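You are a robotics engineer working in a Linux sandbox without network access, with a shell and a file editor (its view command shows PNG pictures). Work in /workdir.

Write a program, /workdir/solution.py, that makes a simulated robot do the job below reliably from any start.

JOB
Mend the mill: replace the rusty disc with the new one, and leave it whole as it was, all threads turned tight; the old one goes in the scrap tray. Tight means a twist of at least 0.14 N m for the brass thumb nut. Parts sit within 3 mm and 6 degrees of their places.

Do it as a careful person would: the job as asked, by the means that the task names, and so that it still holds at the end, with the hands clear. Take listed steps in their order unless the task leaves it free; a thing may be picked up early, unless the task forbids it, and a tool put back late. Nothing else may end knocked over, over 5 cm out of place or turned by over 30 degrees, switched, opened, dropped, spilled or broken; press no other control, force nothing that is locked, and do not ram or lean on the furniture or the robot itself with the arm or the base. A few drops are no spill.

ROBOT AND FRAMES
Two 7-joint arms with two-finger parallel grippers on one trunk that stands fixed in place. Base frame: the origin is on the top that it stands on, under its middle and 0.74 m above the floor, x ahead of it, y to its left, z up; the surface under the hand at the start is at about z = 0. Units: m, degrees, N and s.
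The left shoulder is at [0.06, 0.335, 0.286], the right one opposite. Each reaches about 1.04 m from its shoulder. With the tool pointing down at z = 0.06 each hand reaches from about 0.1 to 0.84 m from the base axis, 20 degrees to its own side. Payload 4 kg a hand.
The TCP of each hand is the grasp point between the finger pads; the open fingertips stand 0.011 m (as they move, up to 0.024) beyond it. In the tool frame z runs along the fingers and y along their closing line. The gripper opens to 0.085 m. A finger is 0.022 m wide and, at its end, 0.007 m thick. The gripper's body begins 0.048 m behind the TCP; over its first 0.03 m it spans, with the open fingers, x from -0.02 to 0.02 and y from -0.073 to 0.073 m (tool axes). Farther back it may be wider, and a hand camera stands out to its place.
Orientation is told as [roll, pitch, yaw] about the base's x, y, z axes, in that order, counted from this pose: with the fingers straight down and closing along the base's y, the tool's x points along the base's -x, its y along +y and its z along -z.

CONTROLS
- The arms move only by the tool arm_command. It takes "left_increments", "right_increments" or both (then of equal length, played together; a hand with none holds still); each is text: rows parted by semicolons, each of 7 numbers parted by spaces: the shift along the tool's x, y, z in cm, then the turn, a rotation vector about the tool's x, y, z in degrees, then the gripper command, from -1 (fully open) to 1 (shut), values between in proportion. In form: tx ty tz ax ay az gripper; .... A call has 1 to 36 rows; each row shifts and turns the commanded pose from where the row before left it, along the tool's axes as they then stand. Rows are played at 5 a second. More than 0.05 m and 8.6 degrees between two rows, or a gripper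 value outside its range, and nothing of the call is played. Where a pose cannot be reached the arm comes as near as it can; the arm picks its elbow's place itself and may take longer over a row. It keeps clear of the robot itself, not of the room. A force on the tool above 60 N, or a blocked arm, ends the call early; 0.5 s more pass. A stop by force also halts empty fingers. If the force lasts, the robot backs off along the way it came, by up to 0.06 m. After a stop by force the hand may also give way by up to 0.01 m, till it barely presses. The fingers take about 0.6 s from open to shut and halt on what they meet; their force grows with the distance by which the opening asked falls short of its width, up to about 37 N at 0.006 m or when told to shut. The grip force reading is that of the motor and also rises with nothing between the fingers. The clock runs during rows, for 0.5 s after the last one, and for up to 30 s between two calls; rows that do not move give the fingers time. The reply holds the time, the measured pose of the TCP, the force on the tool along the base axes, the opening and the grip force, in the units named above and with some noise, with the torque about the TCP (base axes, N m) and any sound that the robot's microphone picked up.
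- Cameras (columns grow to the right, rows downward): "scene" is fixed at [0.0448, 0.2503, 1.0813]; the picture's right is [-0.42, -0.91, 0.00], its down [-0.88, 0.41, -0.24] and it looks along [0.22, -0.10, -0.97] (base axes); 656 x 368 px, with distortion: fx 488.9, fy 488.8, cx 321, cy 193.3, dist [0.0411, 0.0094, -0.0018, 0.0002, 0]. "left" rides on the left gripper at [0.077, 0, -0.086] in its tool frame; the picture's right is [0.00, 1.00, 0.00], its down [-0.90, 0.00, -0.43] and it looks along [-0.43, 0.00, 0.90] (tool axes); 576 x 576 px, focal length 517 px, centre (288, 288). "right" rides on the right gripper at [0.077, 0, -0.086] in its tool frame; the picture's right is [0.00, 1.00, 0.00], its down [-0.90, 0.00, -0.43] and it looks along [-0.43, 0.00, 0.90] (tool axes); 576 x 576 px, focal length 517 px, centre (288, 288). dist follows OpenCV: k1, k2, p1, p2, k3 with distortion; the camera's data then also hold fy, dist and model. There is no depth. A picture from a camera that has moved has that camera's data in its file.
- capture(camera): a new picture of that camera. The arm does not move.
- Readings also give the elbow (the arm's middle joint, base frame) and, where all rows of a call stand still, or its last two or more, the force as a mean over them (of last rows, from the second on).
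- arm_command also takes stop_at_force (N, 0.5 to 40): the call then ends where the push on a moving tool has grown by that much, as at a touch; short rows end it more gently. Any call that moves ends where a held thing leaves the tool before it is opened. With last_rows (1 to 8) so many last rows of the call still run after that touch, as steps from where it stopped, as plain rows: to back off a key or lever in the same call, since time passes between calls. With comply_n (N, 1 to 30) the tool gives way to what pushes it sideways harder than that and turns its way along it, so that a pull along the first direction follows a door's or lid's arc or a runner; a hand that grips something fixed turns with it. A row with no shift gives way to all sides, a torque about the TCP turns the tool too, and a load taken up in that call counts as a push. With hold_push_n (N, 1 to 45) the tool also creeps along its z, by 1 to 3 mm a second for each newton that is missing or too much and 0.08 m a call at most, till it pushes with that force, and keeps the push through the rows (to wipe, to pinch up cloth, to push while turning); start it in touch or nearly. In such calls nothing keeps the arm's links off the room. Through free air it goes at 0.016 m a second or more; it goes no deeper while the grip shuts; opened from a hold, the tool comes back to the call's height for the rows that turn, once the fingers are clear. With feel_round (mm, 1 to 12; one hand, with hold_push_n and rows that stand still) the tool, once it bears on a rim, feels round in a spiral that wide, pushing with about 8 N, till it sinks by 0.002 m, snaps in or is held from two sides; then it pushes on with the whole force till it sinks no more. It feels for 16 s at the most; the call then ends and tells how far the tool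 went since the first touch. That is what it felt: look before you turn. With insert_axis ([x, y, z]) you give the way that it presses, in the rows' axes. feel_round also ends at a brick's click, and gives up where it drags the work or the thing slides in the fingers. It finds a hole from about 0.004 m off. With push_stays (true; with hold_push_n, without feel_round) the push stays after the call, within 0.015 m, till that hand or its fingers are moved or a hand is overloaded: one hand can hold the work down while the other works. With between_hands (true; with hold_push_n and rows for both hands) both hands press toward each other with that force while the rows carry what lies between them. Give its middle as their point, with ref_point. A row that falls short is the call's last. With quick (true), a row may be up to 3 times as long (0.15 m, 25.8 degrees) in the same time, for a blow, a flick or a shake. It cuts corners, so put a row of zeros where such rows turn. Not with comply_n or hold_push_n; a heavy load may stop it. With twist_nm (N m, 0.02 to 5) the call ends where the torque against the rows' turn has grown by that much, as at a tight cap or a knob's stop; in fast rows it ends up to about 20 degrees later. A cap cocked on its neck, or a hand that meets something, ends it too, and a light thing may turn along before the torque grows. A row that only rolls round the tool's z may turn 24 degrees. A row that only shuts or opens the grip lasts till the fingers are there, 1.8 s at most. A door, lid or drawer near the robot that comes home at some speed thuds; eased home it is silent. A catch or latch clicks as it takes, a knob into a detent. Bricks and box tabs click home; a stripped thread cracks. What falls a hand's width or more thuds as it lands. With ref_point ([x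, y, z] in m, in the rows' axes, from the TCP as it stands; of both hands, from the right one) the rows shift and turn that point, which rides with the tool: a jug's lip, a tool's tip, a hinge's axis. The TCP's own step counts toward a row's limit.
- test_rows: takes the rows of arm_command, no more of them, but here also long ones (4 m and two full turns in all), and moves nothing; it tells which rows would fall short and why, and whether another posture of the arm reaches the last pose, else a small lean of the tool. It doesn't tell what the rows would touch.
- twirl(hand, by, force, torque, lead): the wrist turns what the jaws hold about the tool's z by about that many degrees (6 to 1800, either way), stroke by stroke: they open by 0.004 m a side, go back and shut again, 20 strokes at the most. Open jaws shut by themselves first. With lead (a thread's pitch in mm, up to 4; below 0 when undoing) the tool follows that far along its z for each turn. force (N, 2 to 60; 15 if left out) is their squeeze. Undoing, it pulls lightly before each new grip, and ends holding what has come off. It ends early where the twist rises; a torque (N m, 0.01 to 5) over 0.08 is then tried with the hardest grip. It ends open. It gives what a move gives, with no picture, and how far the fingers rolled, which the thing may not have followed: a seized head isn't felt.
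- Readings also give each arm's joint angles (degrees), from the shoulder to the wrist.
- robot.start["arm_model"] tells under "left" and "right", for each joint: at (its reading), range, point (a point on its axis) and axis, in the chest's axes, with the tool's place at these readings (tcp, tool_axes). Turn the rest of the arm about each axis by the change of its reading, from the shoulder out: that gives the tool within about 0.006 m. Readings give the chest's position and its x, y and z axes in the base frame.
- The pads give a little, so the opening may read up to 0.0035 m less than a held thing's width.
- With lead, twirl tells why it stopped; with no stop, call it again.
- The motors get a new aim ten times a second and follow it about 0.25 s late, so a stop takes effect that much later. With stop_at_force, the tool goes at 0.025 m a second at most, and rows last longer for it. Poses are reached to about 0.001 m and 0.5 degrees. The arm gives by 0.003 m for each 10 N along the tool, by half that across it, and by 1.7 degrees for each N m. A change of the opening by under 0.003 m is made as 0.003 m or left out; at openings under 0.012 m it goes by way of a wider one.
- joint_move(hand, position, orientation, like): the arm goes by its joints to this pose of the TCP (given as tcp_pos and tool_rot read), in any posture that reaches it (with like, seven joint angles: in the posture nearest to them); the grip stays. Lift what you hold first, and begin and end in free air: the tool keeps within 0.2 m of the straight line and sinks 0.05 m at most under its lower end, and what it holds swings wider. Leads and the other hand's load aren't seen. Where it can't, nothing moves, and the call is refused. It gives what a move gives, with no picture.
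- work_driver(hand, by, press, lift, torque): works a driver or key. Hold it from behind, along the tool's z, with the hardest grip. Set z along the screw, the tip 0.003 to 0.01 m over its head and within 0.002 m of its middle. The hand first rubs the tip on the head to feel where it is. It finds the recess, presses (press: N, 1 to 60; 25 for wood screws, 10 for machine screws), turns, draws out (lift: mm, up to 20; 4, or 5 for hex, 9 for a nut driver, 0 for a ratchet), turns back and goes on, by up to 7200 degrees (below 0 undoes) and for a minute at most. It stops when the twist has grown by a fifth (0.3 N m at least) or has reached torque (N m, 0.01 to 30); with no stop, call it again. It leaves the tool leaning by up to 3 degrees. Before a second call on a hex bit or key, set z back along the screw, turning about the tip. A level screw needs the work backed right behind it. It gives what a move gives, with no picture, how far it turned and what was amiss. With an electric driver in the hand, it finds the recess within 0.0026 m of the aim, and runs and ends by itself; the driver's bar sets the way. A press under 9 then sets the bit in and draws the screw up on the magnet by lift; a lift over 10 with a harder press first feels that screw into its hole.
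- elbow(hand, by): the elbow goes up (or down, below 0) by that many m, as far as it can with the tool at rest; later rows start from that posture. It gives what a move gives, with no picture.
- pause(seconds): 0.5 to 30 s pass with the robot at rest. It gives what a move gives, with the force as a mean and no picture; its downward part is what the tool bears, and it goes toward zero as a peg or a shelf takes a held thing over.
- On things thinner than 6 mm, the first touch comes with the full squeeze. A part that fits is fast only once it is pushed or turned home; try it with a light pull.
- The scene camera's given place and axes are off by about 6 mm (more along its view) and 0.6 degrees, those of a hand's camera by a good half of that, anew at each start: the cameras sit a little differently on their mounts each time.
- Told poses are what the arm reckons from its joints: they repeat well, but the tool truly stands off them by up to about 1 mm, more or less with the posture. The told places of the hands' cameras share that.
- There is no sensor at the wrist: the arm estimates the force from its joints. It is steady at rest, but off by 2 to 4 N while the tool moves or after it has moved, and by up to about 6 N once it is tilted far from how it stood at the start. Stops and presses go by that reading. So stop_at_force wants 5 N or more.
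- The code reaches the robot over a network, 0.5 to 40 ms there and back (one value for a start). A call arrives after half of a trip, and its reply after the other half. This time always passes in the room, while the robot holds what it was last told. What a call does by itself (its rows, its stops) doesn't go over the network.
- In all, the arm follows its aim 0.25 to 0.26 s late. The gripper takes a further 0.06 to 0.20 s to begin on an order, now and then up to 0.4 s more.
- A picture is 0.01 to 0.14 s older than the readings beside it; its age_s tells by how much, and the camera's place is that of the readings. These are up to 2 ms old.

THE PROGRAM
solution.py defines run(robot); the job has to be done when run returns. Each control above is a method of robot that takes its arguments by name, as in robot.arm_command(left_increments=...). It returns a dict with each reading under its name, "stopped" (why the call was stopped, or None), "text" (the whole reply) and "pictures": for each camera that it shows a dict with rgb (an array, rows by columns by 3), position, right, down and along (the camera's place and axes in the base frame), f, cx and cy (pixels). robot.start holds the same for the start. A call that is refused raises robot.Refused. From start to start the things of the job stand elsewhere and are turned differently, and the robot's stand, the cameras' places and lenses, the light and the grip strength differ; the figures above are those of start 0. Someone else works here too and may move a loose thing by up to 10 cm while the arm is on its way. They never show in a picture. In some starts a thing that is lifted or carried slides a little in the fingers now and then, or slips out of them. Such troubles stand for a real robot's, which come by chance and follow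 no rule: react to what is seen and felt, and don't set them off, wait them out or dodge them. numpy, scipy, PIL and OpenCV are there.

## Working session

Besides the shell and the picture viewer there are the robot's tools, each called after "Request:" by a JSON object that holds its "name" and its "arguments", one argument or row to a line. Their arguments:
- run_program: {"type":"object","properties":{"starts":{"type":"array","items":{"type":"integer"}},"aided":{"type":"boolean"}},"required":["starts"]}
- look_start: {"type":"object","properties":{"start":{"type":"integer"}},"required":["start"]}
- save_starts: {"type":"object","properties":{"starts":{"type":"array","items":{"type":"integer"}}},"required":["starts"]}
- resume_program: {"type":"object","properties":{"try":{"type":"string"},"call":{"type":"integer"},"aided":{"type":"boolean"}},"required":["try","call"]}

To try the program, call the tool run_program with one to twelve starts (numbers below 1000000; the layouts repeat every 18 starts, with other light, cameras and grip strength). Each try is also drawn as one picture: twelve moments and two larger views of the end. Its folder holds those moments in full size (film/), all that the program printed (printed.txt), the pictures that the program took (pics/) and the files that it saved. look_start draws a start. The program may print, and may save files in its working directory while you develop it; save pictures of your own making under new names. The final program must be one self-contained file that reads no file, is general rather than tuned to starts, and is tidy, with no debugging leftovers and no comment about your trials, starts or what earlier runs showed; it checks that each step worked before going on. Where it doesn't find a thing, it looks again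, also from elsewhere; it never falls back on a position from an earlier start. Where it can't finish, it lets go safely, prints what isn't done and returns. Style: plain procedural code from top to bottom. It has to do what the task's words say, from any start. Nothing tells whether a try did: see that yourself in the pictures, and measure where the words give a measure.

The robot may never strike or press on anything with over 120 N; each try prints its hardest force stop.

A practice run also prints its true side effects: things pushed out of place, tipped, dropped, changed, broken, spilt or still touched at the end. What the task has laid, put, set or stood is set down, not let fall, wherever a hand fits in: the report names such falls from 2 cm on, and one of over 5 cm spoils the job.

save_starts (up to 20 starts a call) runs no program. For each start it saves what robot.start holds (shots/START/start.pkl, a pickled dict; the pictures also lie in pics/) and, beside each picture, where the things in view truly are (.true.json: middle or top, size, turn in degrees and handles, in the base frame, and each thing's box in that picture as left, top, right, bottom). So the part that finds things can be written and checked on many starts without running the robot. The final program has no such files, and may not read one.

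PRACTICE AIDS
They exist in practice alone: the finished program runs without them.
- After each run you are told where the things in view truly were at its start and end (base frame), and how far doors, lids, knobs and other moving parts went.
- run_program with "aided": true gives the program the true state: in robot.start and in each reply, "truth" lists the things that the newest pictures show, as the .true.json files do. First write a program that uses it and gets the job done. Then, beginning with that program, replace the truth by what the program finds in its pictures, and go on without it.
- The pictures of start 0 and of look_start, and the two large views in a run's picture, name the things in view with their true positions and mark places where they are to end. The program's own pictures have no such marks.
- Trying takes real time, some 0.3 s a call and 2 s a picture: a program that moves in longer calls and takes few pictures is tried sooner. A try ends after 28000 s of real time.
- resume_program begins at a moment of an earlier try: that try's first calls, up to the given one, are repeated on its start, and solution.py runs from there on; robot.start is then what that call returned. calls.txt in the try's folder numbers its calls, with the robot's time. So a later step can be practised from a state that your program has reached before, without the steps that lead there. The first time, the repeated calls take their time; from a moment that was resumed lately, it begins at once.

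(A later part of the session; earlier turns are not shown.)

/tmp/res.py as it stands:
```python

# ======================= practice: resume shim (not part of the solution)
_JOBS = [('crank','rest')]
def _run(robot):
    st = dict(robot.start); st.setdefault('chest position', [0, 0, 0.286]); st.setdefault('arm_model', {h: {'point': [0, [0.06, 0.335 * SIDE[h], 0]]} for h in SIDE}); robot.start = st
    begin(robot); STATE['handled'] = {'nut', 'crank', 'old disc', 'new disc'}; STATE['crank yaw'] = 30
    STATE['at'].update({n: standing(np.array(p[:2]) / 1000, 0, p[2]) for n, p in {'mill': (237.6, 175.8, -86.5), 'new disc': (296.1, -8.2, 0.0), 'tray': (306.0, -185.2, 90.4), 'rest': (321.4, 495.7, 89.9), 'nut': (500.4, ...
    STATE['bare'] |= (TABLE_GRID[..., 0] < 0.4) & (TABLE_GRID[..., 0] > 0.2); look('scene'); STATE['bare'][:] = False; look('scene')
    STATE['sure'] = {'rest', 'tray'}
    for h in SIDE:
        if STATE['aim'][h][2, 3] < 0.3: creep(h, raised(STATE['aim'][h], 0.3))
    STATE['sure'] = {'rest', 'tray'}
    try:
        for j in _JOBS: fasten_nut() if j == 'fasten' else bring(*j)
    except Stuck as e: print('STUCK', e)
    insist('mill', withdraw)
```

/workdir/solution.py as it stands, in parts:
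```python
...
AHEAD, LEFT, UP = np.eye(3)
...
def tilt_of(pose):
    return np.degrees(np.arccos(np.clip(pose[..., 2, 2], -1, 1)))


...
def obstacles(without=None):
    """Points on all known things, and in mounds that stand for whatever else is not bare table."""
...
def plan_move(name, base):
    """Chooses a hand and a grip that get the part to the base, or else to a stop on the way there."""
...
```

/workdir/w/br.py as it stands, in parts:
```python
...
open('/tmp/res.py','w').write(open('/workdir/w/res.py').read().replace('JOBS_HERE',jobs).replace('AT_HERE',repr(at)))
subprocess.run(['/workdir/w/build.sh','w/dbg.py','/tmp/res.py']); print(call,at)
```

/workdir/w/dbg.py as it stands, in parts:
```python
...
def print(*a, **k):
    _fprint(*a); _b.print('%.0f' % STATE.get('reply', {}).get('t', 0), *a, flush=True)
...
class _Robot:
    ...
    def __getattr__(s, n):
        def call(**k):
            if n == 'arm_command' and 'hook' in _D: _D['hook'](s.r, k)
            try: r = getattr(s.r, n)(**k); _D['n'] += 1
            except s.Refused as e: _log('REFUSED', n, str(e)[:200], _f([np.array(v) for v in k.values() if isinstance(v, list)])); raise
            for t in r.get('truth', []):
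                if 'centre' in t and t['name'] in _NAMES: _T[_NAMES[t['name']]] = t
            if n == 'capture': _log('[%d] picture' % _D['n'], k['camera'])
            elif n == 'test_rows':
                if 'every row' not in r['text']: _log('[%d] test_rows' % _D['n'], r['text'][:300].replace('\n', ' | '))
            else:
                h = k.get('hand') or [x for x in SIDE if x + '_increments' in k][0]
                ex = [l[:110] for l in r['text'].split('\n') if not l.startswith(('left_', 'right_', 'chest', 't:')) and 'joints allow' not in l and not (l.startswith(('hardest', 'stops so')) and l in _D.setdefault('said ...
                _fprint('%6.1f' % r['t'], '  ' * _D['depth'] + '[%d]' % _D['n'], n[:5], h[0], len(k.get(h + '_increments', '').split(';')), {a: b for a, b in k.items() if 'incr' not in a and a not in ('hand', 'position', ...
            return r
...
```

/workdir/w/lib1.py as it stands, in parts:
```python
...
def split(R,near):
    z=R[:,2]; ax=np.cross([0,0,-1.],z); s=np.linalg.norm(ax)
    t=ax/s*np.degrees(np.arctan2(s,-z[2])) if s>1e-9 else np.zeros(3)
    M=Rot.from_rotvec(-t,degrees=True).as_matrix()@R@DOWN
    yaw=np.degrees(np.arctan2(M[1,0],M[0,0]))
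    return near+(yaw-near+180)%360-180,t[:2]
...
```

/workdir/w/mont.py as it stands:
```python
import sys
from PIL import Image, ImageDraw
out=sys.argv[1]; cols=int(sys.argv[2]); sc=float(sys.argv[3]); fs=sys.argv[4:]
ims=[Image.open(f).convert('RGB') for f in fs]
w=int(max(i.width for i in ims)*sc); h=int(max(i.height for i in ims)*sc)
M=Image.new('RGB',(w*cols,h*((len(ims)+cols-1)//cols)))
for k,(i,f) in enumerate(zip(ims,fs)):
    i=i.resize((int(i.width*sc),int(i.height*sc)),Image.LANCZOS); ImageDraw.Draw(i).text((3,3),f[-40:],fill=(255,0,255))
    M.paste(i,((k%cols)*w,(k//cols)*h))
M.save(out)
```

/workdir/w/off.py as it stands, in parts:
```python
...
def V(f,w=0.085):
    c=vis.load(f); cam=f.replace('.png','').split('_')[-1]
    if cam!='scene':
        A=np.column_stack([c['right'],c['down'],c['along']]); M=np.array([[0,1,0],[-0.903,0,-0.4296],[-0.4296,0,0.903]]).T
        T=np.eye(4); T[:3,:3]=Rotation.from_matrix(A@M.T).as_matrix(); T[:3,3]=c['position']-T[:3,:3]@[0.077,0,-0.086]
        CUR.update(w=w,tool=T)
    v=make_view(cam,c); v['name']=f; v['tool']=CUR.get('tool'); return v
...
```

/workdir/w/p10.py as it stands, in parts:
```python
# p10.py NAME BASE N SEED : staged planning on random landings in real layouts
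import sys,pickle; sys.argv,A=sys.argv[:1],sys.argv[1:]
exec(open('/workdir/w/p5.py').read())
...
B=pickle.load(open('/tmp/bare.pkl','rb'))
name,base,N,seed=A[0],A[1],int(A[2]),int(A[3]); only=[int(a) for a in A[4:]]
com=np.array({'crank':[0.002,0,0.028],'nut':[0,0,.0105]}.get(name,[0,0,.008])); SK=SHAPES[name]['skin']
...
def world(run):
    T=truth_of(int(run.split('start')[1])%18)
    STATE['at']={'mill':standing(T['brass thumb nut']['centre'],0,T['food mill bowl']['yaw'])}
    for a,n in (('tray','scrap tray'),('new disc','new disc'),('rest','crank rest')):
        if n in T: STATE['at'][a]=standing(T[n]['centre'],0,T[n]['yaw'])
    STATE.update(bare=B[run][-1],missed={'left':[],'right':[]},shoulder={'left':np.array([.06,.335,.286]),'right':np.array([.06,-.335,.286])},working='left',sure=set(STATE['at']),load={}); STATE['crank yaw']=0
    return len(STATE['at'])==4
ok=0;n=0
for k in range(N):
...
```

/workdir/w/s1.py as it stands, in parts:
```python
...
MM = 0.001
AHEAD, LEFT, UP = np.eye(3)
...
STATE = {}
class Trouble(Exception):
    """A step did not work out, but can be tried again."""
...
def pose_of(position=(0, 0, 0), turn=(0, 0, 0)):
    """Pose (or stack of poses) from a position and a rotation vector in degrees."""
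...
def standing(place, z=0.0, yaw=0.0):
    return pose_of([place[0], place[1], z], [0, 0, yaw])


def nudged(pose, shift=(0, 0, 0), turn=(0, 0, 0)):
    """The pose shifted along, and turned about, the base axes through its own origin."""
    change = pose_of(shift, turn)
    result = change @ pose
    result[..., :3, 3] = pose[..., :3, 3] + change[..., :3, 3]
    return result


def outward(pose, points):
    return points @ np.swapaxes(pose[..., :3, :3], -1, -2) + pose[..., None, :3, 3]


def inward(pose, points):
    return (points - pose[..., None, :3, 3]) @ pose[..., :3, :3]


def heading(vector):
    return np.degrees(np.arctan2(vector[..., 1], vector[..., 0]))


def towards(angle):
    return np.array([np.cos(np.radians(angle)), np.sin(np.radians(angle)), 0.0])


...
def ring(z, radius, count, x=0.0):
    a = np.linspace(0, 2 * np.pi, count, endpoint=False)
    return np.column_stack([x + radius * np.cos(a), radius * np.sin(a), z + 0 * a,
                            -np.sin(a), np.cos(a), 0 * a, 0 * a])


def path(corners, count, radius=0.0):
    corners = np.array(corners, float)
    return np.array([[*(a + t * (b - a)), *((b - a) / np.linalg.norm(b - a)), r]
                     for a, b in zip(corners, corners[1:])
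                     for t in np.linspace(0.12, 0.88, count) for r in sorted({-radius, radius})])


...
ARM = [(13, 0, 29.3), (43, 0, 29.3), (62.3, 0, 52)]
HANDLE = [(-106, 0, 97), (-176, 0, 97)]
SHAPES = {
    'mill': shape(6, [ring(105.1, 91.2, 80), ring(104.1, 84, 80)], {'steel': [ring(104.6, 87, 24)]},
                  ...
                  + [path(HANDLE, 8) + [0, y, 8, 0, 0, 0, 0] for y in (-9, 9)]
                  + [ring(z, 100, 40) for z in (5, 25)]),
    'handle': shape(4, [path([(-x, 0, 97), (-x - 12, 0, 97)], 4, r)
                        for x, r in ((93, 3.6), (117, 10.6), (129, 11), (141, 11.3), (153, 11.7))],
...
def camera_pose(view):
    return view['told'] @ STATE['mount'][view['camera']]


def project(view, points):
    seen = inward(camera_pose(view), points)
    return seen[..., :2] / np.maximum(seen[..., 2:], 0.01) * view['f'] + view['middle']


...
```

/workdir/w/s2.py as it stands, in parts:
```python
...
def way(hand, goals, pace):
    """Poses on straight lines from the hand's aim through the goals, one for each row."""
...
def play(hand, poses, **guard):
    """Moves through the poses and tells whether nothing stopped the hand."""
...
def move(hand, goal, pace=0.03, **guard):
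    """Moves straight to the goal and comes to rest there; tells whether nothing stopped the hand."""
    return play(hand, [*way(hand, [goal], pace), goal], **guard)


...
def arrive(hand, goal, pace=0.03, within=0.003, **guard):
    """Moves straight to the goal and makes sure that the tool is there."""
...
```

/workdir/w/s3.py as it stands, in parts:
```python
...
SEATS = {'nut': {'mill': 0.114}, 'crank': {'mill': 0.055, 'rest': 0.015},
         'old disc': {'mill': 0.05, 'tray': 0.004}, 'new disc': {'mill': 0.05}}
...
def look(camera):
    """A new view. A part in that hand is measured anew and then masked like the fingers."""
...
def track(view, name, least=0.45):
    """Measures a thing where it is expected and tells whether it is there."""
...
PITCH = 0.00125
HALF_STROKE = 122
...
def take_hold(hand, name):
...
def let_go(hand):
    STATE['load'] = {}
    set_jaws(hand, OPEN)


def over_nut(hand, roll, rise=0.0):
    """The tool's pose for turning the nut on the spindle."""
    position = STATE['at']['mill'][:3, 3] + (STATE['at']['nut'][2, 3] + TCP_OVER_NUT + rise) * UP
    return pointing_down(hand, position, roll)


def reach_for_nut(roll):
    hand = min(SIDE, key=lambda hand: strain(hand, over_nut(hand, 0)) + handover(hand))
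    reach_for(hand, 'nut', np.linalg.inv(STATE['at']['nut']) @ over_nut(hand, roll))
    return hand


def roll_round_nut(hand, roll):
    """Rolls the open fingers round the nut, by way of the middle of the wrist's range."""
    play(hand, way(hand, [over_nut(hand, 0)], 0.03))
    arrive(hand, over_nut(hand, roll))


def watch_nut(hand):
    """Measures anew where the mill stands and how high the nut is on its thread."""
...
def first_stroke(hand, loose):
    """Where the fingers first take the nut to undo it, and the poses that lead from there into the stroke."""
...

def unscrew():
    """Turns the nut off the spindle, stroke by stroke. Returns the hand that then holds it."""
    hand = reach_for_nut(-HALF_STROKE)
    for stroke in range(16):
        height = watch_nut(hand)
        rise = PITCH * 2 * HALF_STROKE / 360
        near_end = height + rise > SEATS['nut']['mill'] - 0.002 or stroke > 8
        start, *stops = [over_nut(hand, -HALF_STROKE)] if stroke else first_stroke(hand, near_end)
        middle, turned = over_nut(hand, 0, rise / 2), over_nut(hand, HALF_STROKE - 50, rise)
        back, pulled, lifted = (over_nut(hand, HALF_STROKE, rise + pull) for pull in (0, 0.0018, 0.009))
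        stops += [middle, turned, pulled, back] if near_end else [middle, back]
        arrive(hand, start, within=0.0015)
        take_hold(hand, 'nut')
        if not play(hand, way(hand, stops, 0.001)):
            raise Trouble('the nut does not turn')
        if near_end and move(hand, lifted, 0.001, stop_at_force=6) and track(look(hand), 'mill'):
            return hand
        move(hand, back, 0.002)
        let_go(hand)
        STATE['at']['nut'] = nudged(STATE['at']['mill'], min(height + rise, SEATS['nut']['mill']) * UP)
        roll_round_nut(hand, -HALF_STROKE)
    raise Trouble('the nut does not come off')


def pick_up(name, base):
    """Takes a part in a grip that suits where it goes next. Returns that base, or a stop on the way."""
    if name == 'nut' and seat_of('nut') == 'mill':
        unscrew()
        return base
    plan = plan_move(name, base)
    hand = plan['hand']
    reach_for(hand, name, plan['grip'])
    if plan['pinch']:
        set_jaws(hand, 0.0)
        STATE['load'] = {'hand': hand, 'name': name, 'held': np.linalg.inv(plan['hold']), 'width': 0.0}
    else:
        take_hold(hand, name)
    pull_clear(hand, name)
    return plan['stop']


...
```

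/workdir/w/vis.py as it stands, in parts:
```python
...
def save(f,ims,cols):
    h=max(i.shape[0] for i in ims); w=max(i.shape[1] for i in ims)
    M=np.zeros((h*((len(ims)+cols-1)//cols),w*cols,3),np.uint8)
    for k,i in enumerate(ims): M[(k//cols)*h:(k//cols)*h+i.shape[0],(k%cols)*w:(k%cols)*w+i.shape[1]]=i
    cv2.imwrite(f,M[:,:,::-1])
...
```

```bash
cd /workdir && grep -h "picture" runs/045_start2004/log.txt | tail -22 | awk '{print $1}' | tr '\n' ' '; python3 w/mont.py /tmp/m.png 3 0.8 $(ls runs/045_start2004/pics/*.png | tail -9); cat w/off.py | head -40
```

```text
552.2 562.6 568.9 575.2 578.8 585.1 591.4 593.6 600.0 606.2 618.7 625.0 631.3 634.8 641.1 647.4 659.5 665.8 672.2 675.8 682.1 688.4 """offline harness"""
import sys,json,glob,time,os
sys.path.insert(0,'/workdir/w'); import vis
exec(open('/workdir/w/s1.py').read())
CUR={}
def opening_of(h): return CUR['w']
def tool_pose(h): return CUR['tool']
def reset():
    STATE['table tint']={}; STATE['mount']={c:np.eye(4) for c in ('scene','left','right')}
reset()
def V(f,w=0.085):
    c=vis.load(f); cam=f.replace('.png','').split('_')[-1]
    if cam!='scene':
        A=np.column_stack([c['right'],c['down'],c['along']]); M=np.array([[0,1,0],[-0.903,0,-0.4296],[-0.4296,0,0.903]]).T
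        T=np.eye(4); T[:3,:3]=Rotation.from_matrix(A@M.T).as_matrix(); T[:3,3]=c['position']-T[:3,:3]@[0.077,0,-0.086]
        CUR.update(w=w,tool=T)
    v=make_view(cam,c); v['name']=f; v['tool']=CUR.get('tool'); return v
def overlay(v,things,mask=True):
    im=np.clip(v['image'],0,255).astype(np.uint8).copy()
    if mask: im[v['free']<0.5,2]=np.maximum(im[v['free']<0.5,2],110)
    for name,pose in things:
        if pose is None: continue
        _,px,n,shown,_=(a[0] for a in outline(v,name,pose[None])); o,f=edge_offsets(v,px,n,1.5)
        for u,g in zip(px[shown],(f&(abs(o)<0.9))[shown]): cv2.circle(im,(int(round(u[0])),int(round(u[1]))),1,(0,255,0) if g else (255,0,255),-1)
    return im
def fmt(p): return 'None' if p is None else '(%.1f %.1f %.1f yaw %.1f tilt %.1f)'%(*(p[:3,3]*1000),heading(p[:3,0]),tilt_of(p))
def truth_of(s):
    T={}
    for c in ('scene','left','right'):
        for t in json.load(open(f'/workdir/shots/{s}/pics/000_{c}.true.json'))['things']:
            if 'centre' in t: T[t['name']]=t
    return T
```

View /tmp/m.png

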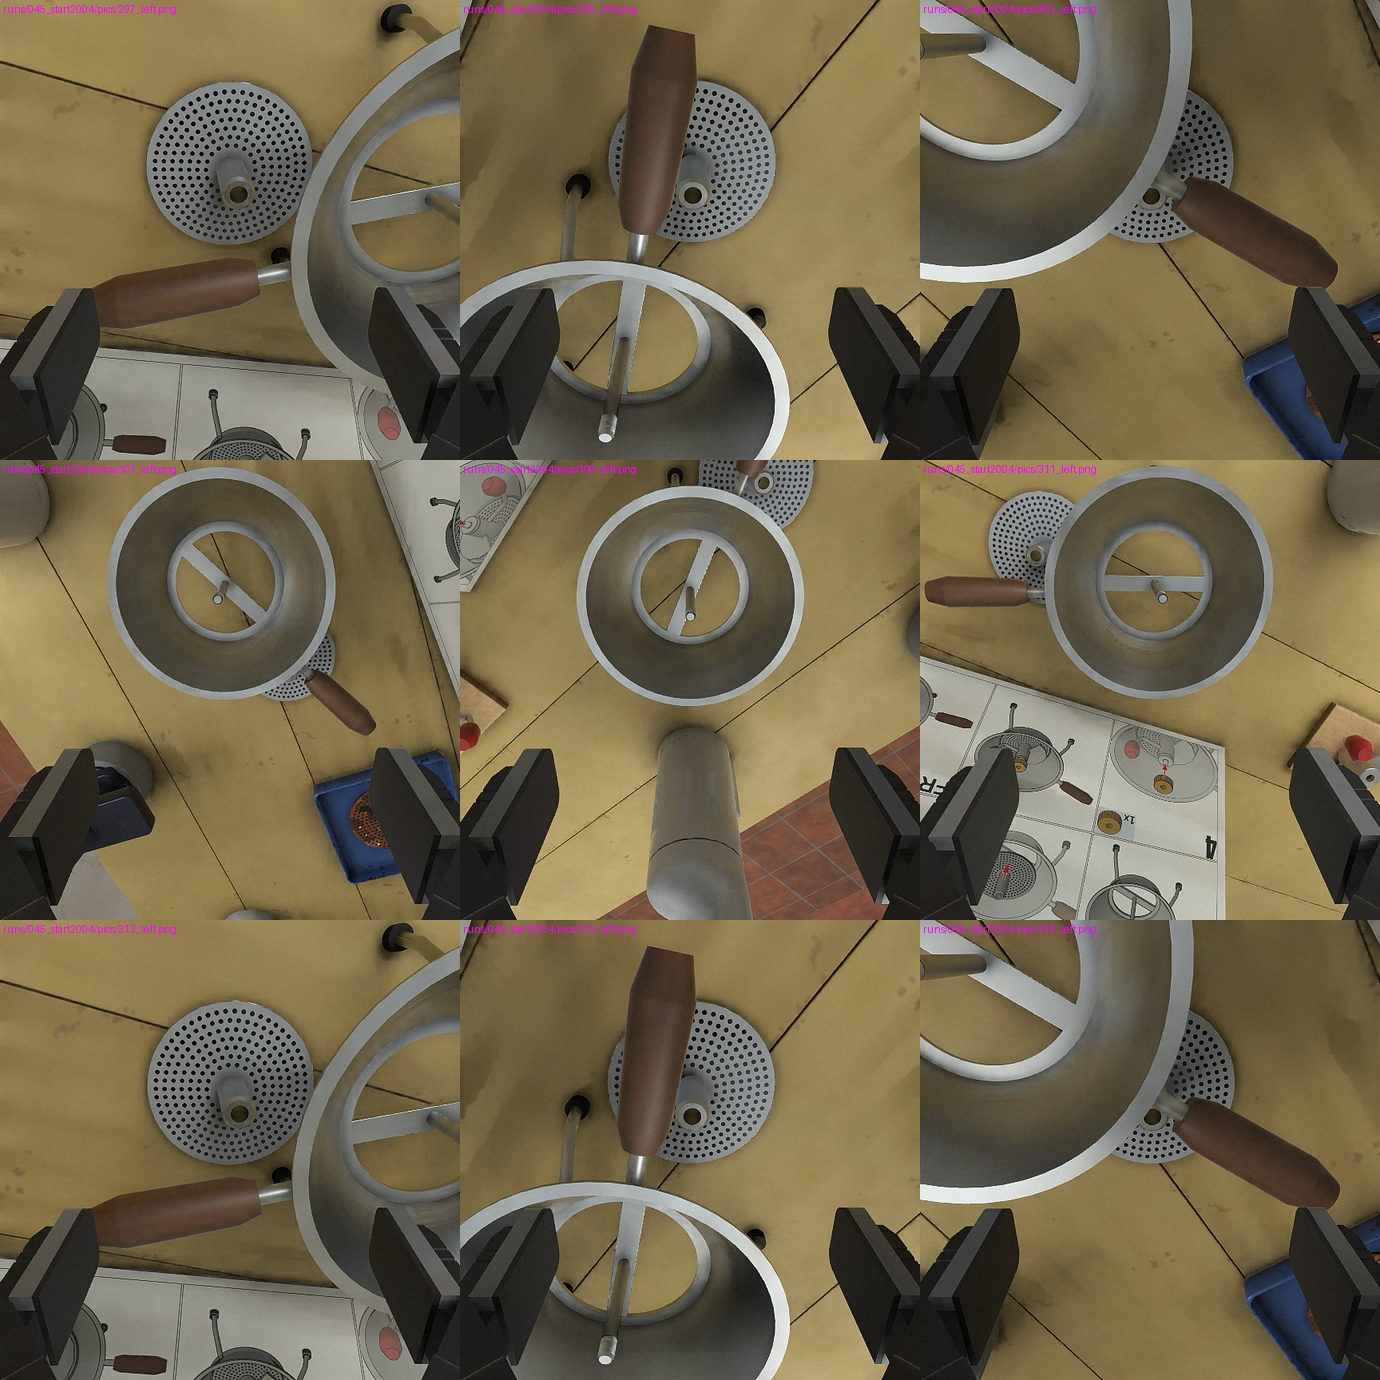

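```bash
cd /workdir && cat > w/leg.py <<'E'
exec(open('/workdir/w/off.py').read())
STATE['mount']['left']=pose_of(np.array([-1.97,2.49,-7.74])*MM,[-0.09,0.24,0.14])
fs=sorted(glob.glob('/workdir/runs/045_start2004/pics/*.png'))[-9:]
vs=[V(f) for f in fs]
mill=standing((.2358,.174),0,115.5)
def back(v,uv,z):
    C=camera_pose(v); d=C[:3,:3]@np.r_[(np.array(uv)-v['middle'])/v['f'],1]; p=C[:3,3]+d*(z-C[2,3])/d[2]; q=inward(mill,p[None])[0]
    return np.round([np.hypot(*q[:2])*1000,heading(q)],1)
for k,uv in ((6,(496,21)),(6,(351,319)),(7,(147.5,234)),(7,(371,397.5)),(7,(137,459)),(4,(268,19))): print(k,uv,back(vs[k],uv,0.005))
import sys
LEG=eval(sys.argv[1]); ims=[]
for k in (6,7):
    v=vs[k]; im=cv2.resize(np.uint8(v['image'].clip(0,255)),None,fx=2,fy=2)
    for a in eval(sys.argv[2]):
        P=outward(mill@pose_of(turn=a*UP),np.vstack([path([(r,0,z) for r,z in LEG],6)[:,:3],ring(0,8,16,LEG[0][0])[:,:3],ring(8,8,16,LEG[0][0])[:,:3]])*MM)
        for u in project(v,P): cv2.circle(im,(int(2*u[0]+.5),int(2*u[1]+.5)),2,(0,255,0),-1)
    ims.append(im[:1000])
vis.save('/tmp/m.png',ims,2)
E
python3 w/leg.py "[(100,0),(100,20),(60,60)]" "[90,210,330]"
```

```text
6 (496, 21) [92.7 90.7]
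6 (351, 319) [  92.1 -152.3]
7 (147.5, 234) [  92.9 -150.6]
7 (371, 397.5) [92.2 91.7]
7 (137, 459) [ 82.2 -29.9]
4 (268, 19) [  93.8 -149.8]
```

```bash
cd /workdir && python3 w/leg.py "[(92.5,0),(92.5,8),(84,32),(62,62)]" "[90,210,330]" >/dev/null
```

```text
(no output)
```

View /tmp/m.png

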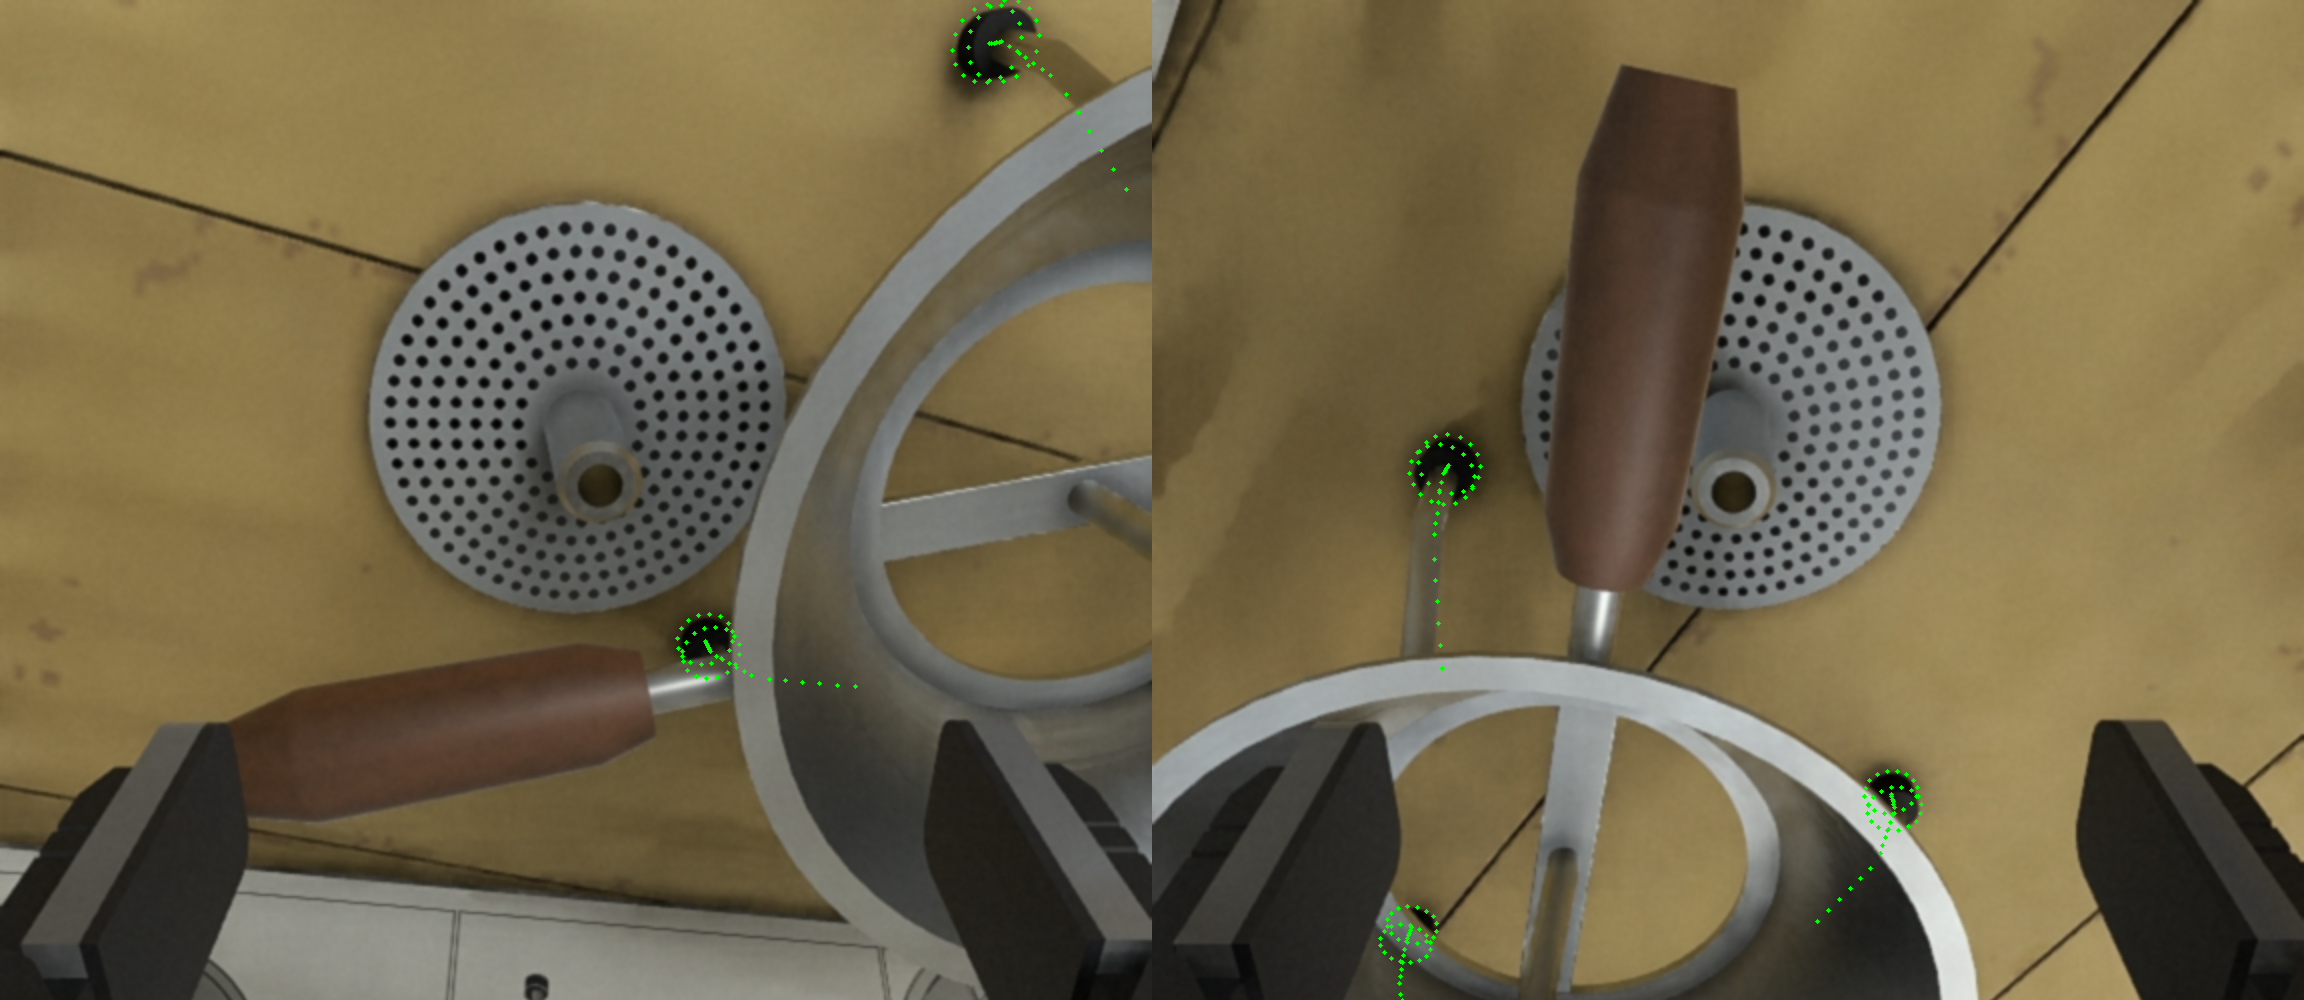

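```bash
cd /workdir && python3 - <<'E'
s=open('w/s1.py').read()
old="""                  + [ring(z, 100, 40) for z in (5, 25)]),
"""
new="""                  + LEGS),
"""
assert old in s; s=s.replace(old,new)
old="""HANDLE = [(-106, 0, 97), (-176, 0, 97)]
"""
new=old+"""LEGS = [ring(z, 5 if z > 10 else 8, 8) + [*((95 - z / 3) * towards(a)), 0, 0, 0, 0]
        for a in (90, 210, 330) for z in range(6, 70, 8)]
"""
assert old in s; s=s.replace(old,new)
open('w/s1.py','w').write(s)

s=open('w/s3.py').read()
a=s.index("def unscrew():"); b=s.index("def pick_up(")
new='''def comes_off(hand, lifted):
    """Pulls lightly at the nut and tells whether it has come up while the mill stays on the table."""
    # The stroke may have left the nut pressing on the spindle, which makes the first pull seem hard.
    return any(move(hand, lifted, 0.001, stop_at_force=6) for _ in range(2)) and track(look(hand), 'mill')


def unscrew():
    """Turns the nut off the spindle, stroke by stroke. Returns the hand that then holds it."""
    hand, runs = reach_for_nut(-HALF_STROKE), False
    for stroke in range(16):
        height = watch_nut(hand)
        rise = PITCH * 2 * HALF_STROKE / 360
        near_end = height + rise > SEATS['nut']['mill'] - 0.002 or stroke > 8
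        start, *lead_in = [over_nut(hand, -HALF_STROKE)] if runs else first_stroke(hand, near_end)
        middle, turned = over_nut(hand, 0, rise / 2), over_nut(hand, HALF_STROKE - 50, rise)
        back, pulled, lifted = (over_nut(hand, HALF_STROKE, rise + pull) for pull in (0, 0.0018, 0.009))
        arrive(hand, start, within=0.0015)
        take_hold(hand, 'nut')
        if not play(hand, way(hand, lead_in, 0.001)):
            raise Trouble('the nut does not turn')
        # The stroke ends early if the nut sticks and would take the mill along.
        runs = play(hand, way(hand, [middle, *[turned, pulled] * near_end, back], 0.001), twist_nm=0.1)
        if runs and near_end:
            if comes_off(hand, lifted):
                return hand
            move(hand, back, 0.002)
        let_go(hand)
        STATE['at']['nut'] = nudged(STATE['at']['mill'], min(height + rise * runs, SEATS['nut']['mill']) * UP)
        roll_round_nut(hand, -HALF_STROKE)
    raise Trouble('the nut does not come off')


'''
s=s[:a]+new+s[b:]
open('w/s3.py','w').write(s)
s=open('w/dbg.py').read()
s=s.replace("'w', r[h + '_grip_width'], 'q'","'Tz', r[h + '_torque'][2], 'w', r[h + '_grip_width'], 'q'")
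open('w/dbg.py','w').write(s)
E
cat w/br.py; cat w/res.py; cat w/show.py; sed -n 1,30p w/p5.py
```

```text
# br.py RUN T "jobs" : build a resume program for the moment T of RUN; prints the call number
import sys,re,subprocess
run,t,jobs=sys.argv[1],float(sys.argv[2]),sys.argv[3]
at={}; call=None
for l in open(f'/workdir/runs/{run}/log.txt'):
    m=re.match(r'\s*([\d.]+) ',l)
    if m and float(m[1])>t+4: break
    m=re.search(r'find \[.*\] (mill|tray|rest|new disc|old disc|crank|nut) \[.*= \[\((\S+) (\S+) \S+ y(\S+) .*\) ([\d.]+)\]',l)
    if m and float(m[5])>0.55 and (m[1]!='mill' or 'mill' not in at): at[m[1]]=(float(m[2]),float(m[3]),float(m[4]))
    m=re.search(r'(?:track|measure_load) \[view (mill|tray|rest|new disc|old disc|crank|nut)[ \d.]*\] = (?:True|None) \((\S+) (\S+) \S+ y(\S+) ',l)
    if m: at[m[1]]=(float(m[2]),float(m[3]),float(m[4]))
    m=re.match(r'\s+now (.*) TRUE c\((\S+) (\S+) ',l)
    if m: at[m[1]]=(float(m[2]),float(m[3]),0)
for l in open(f'/workdir/runs/{run}/calls.txt'):
    p=l.split()
    if p[0].isdigit() and float(p[1])<=t+0.05 and p[3]!='capture': call=p[0]
open('/tmp/res.py','w').write(open('/workdir/w/res.py').read().replace('JOBS_HERE',jobs).replace('AT_HERE',repr(at)))
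subprocess.run(['/workdir/w/build.sh','w/dbg.py','/tmp/res.py']); print(call,at)

# ======================= practice: resume shim (not part of the solution)
_JOBS = JOBS_HERE
def _run(robot):
    st = dict(robot.start); st.setdefault('chest position', [0, 0, 0.286]); st.setdefault('arm_model', {h: {'point': [0, [0.06, 0.335 * SIDE[h], 0]]} for h in SIDE}); robot.start = st
    begin(robot); STATE['handled'] = {'nut', 'crank', 'old disc', 'new disc'}; STATE['crank yaw'] = 30
    STATE['at'].update({n: standing(np.array(p[:2]) / 1000, 0, p[2]) for n, p in AT_HERE.items()})
    STATE['bare'] |= (TABLE_GRID[..., 0] < 0.4) & (TABLE_GRID[..., 0] > 0.2); look('scene'); STATE['bare'][:] = False; look('scene')
    STATE['sure'] = {'rest', 'tray'}
    for h in SIDE:
        if STATE['aim'][h][2, 3] < 0.3: creep(h, raised(STATE['aim'][h], 0.3))
    STATE['sure'] = {'rest', 'tray'}
    try:
        for j in _JOBS: fasten_nut() if j == 'fasten' else bring(*j)
    except Stuck as e: print('STUCK', e)
    insist('mill', withdraw)
import sys,re,glob
f=sys.argv[1]; a=float(sys.argv[2]) if len(sys.argv)>2 else 0; b=float(sys.argv[3]) if len(sys.argv)>3 else 1e9
mode=sys.argv[4] if len(sys.argv)>4 else 'a'
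t=0
for l in open((glob.glob(f'/workdir/runs/{f}/**/log.txt',recursive=True)+[f'/workdir/runs/{f}/printed.txt'])[0]):
    m=re.match(r'\s*([\d.]+) ',l)
    if m: t=float(m.group(1))
    if not a<=t<=b: continue
    if 'picture' in l or ' handle ' in l: continue
    if mode=='s' and re.search(r'\[\d+\] (arm_c|elbow|joint)',l) and not re.search(r"\['",l): continue
    if mode=='s' and ('> locate' in l or 'elbow' in l or '> examine' in l or '< examine' in l or 'glimpse' in l): continue
    l=re.sub(r' +',' ',l).replace(', ',' ').replace("{'stop_at_force': ",'{f').replace('out of reach approached as far as the arm can','OOR').replace('arm_c ','')
    l=re.sub(r' q (\d\.\d\d)( \d\.\d\d){4,}',lambda m:' q %s %s'%(m[1],max(m[0].split()[2:])),l)
    if mode=='s' and re.search(r'find \[\[view\]|view view\] mill|pick_up|> plan_move|> reach_for|^Trying|> park',l): continue
    print(l.rstrip()[:200])
exec(open('/workdir/w/off.py').read())
_o,_t=opening_of,tool_pose
exec(open('/workdir/w/s2.py').read()); exec(open('/workdir/w/s3.py').read())
opening_of,tool_pose=_o,_t
import pickle
CASES=pickle.load(open('/workdir/w/cases.pkl','rb'))
CEN={'crank':[.0125,0,.043],'nut':[0,0,.009]}
def load(o):
    reset(); STATE['mount'][o['cam']]=pose_of(np.array(o['mount'][0])/1000,o['mount'][1]); STATE['at']={'mill':standing(np.array(o['mill'])/1000)}; STATE['handled']={o['name']}
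    return [V(f) for f in o['pics']]
def err(o,p):
    if p is None: return 999,999
    e=np.linalg.norm(outward(p,np.array([CEN.get(o['name'],[0,0,.025])]))[0]*1000-o['c'])
    return e,max(abs(tilt_of(p)-o['tilt']),abs(wrapped(heading(p[:3,0])-o['yaw'])) if o['name']=='crank' else 0)
def bench(sel):
    for i,o in enumerate(CASES):
        if not sel(i,o): continue
        vs=load(o); t0=time.time(); p,q=find(vs,o['name'],np.array(o['spot'])/1000,0.15); e=err(o,p)
        print(i,o['run'][14:],o['t'],o['name'],'z%d t%d'%(o['c'][2],o['tilt']),'was %.2f now %.2f'%(o['q'],q),'err %.1f mm %.0f deg'%e,'%.0fs'%(time.time()-t0),'' if e[0]<(4.5 if o['tilt']>140 else 3.2) and e[1]<3 else 'BAD',flush=True)
if __name__=='__main__' and len(sys.argv)>1: bench(lambda i,o:sys.argv[1] in o['name'] or str(i) in sys.argv[1:])
```

```bash
cd /workdir && python3 w/br.py 045_start2004 251.3 "[('nut','table')]" && sed -i 's/hand, runs = reach_for_nut(-HALF_STROKE), False/hand, runs = reach_for_nut(-HALF_STROKE), True/' solution.py && grep -n "hand, runs" solution.py && cat > w/p12.py <<'E'
# p12.py NAME BASE radii : a part standing near the mill, in real layouts
import sys,pickle; A=sys.argv[1:]; sys.argv=['x','nut','mill','0','0']
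exec(open('/workdir/w/p10.py').read().split('ok=0;n=0')[0].replace('sys.argv,A=sys.argv[:1],sys.argv[1:]','sys.argv,A_=sys.argv[:1],sys.argv[1:]').replace('A[0],A[1],int(A[2]),int(A[3]); only=[int(a) for a in A[4:]]','A[0],A[1],0,0'))
rng=np.random.default_rng(1); tilt=float(A[3]) if len(A)>3 else 0
for r in eval(A[2]):
    line='r%d:'%r
    for az in range(-180,180,30):
        while True:
            run=list(B)[rng.integers(len(B))]
            if world(run): break
        if name=='new disc': del STATE['at']['new disc']
        m=STATE['at']['mill']; P=standing(outward(m,r*MM*towards(az+rng.uniform(-10,10))[None])[0])@pose_of(turn=rng.uniform(0,360)*UP)@pose_of(turn=tilt*LEFT); P[2,3]-=outward(P,SK)[:,2].min()
        if cKDTree(obstacles(without=name)).query(outward(P,SK))[0].min()<0.003: line+=' %d:-'%az; continue
        STATE['at'][name]=P
        try: p=plan_move(name,base); line+=' %d:%s%d%s'%(az,p['hand'][0],180-tilt_of(p['start']@p['grip']),p['stop'][0])
        except Trouble: line+=' %d:NONE'%az
    print(line,flush=True)
E
ls /tmp/bare.pkl; (timeout 560 python3 w/p12.py "new disc" mill "[80,95,110,125]" > /tmp/p12a.txt 2>&1 &) ; sleep 1
```

```text
1668 solution.py
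102 {'mill': (236.9, 176.6, -86.3), 'new disc': (282.3, 6.9, 0.0), 'tray': (292.0, -171.0, -89.8), 'rest': (301.6, 504.5, -90.3), 'nut': (237.7, 176.9, -86.3)}
1327:    hand, runs = reach_for_nut(-HALF_STROKE), True
/tmp/bare.pkl
```

Request:
{"name": "resume_program", "arguments": {
  "try": "045_start2004",
  "call": 102,
  "aided": true
}}

```text
start 2004: the program ran to its end; ended at 362 s after 33 calls; force stops 0; side effects: fm nut is still touched; picture: runs/046_start2004/film.png
truly, at the start (base frame, m): food mill bowl middle [0.238, 0.222, 0.059], turned -86.0 degrees; new disc middle [0.299, -0.001, 0.025], turned -80.0 degrees; mill crank middle [0.238, 0.164, 0.098], turned -86.0 degrees; brass thumb nut middle [0.237, 0.177, 0.116], turned -86.0 degrees; rusty disc middle [0.237, 0.177, 0.075], turned -86.0 degrees; scrap tray top [0.31, -0.18, 0.004], turned -90.0 degrees; leaflet middle [0.496, 0.151, 0.133], turned -84.0 degrees; crank rest middle [0.32, 0.495, 0.03], turned -90.0 degrees; scrap tray middle [0.31, -0.18, 0.011], turned -90.0 degrees
truly, at the end (base frame, m): food mill bowl middle [0.239, 0.222, 0.059], turned -86.0 degrees; new disc middle [0.299, -0.001, 0.025], turned -80.0 degrees; mill crank middle [0.238, 0.163, 0.098], turned -86.0 degrees; brass thumb nut middle [0.237, 0.177, 0.123], turned -53.0 degrees; rusty disc middle [0.237, 0.177, 0.075], turned -86.0 degrees; scrap tray top [0.31, -0.18, 0.004], turned -90.0 degrees; leaflet middle [0.496, 0.151, 0.133], turned -84.0 degrees; crank rest middle [0.32, 0.495, 0.03], turned -90.0 degrees; scrap tray middle [0.31, -0.18, 0.011], turned -90.0 degrees
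362 Traceback (most recent call last):
  File "solution.py", line 1651, in run
    try: _run(_Robot(robot))
         ~~~~^^^^^^^^^^^^^^^
  File "solution.py", line 1666, in _run
    for j in _JOBS: fasten_nut() if j == 'fasten' else bring(*j)
                                                       ~~~~~^^^^
  File "solution.py", line 1603, in w
    try: r = g(*a, **k)
             ~^^^^^^^^^
  File "solution.py", line 1462, in bring
    stop = pick_up(name, base)
  File "solution.py", line 1603, in w
    try: r = g(*a, **k)
             ~^^^^^^^^^
  File "solution.py", line 1354, in pick_up
    unscrew()
    ~~~~~~~^^
  File "solution.py", line 1603, in w
    try: r = g(*a, **k)
             ~^^^^^^^^^
  File "solution.py", line 1340, in unscrew
    runs = play(hand, way(hand, [middle, *[turned, pulled] * near_end, back], 0.001), twist_nm=0.1)
                                          ~~~~~~~~~~~~~~~~~^~~~~~~~~~
TypeError: can't multiply sequence by non-int of type 'numpy.bool'
```

```bash
cd /workdir && python3 - <<'E'
s=open('w/s3.py').read()
old="""        runs = play(hand, way(hand, [middle, *[turned, pulled] * near_end, back], 0.001), twist_nm=0.1)
"""
new="""        stops = [middle, turned, pulled, back] if near_end else [middle, back]
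        runs = play(hand, way(hand, stops, 0.001), twist_nm=0.1)
"""
assert old in s; s=s.replace(old,new)
open('w/s3.py','w').write(s)
E
python3 w/br.py 045_start2004 251.3 "[('nut','table')]" && sed -i 's/hand, runs = reach_for_nut(-HALF_STROKE), False/hand, runs = reach_for_nut(-HALF_STROKE), True/' solution.py; cat /tmp/p12a.txt
```

```text
1669 solution.py
102 {'mill': (236.9, 176.6, -86.3), 'new disc': (282.3, 6.9, 0.0), 'tray': (292.0, -171.0, -89.8), 'rest': (301.6, 504.5, -90.3), 'nut': (237.7, 176.9, -86.3)}
r80: -180:NONE -150:- -120:NONE -90:l45m -60:l45m -30:- 0:l37m 30:l30m 60:r37m 90:- 120:l30m 150:l37m
r95: -180:NONE -150:- -120:l45m -90:NONE -60:l37m -30:- 0:l15m 30:l15m 60:l22m 90:- 120:l15m 150:l30m
r110: -180:l15m -150:l45m -120:l29m -90:r29m -60:l7m -30:l7m 0:l7m 30:l7m 60:l7m 90:l7m 120:l7m 150:l15m
r125: -180:l30m -150:NONE -120:r59t -90:l37m -60:l0m -30:l0m 0:l0m 30:l0m 60:l0m 90:l7m 120:l0m 150:l15m
```

Request:
{"name": "resume_program", "arguments": {
  "try": "045_start2004",
  "call": 102,
  "aided": true
}}

```text
start 2004: the program ran to its end; ended at 553 s after 111 calls; force stops 0; side effects: none; picture: runs/047_start2004/film.png
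truly, at the start (base frame, m): food mill bowl middle [0.238, 0.222, 0.059], turned -86.0 degrees; new disc middle [0.299, -0.001, 0.025], turned -80.0 degrees; mill crank middle [0.238, 0.164, 0.098], turned -86.0 degrees; brass thumb nut middle [0.237, 0.177, 0.116], turned -86.0 degrees; rusty disc middle [0.237, 0.177, 0.075], turned -86.0 degrees; scrap tray top [0.31, -0.18, 0.004], turned -90.0 degrees; leaflet middle [0.496, 0.151, 0.133], turned -84.0 degrees; crank rest middle [0.32, 0.495, 0.03], turned -90.0 degrees; scrap tray middle [0.31, -0.18, 0.011], turned -90.0 degrees
truly, at the end (base frame, m): food mill bowl middle [0.235, 0.217, 0.059], turned -87.0 degrees; new disc middle [0.299, -0.001, 0.025], turned -80.0 degrees; mill crank middle [0.234, 0.158, 0.098], turned -87.0 degrees; brass thumb nut middle [0.541, 0.541, 0.009], turned 97.0 degrees; rusty disc middle [0.233, 0.172, 0.075], turned -87.0 degrees; scrap tray top [0.31, -0.18, 0.004], turned -90.0 degrees; leaflet middle [0.496, 0.151, 0.133], turned -84.0 degrees; crank rest middle [0.32, 0.495, 0.03], turned -90.0 degrees; scrap tray middle [0.31, -0.18, 0.011], turned -90.0 degrees
```

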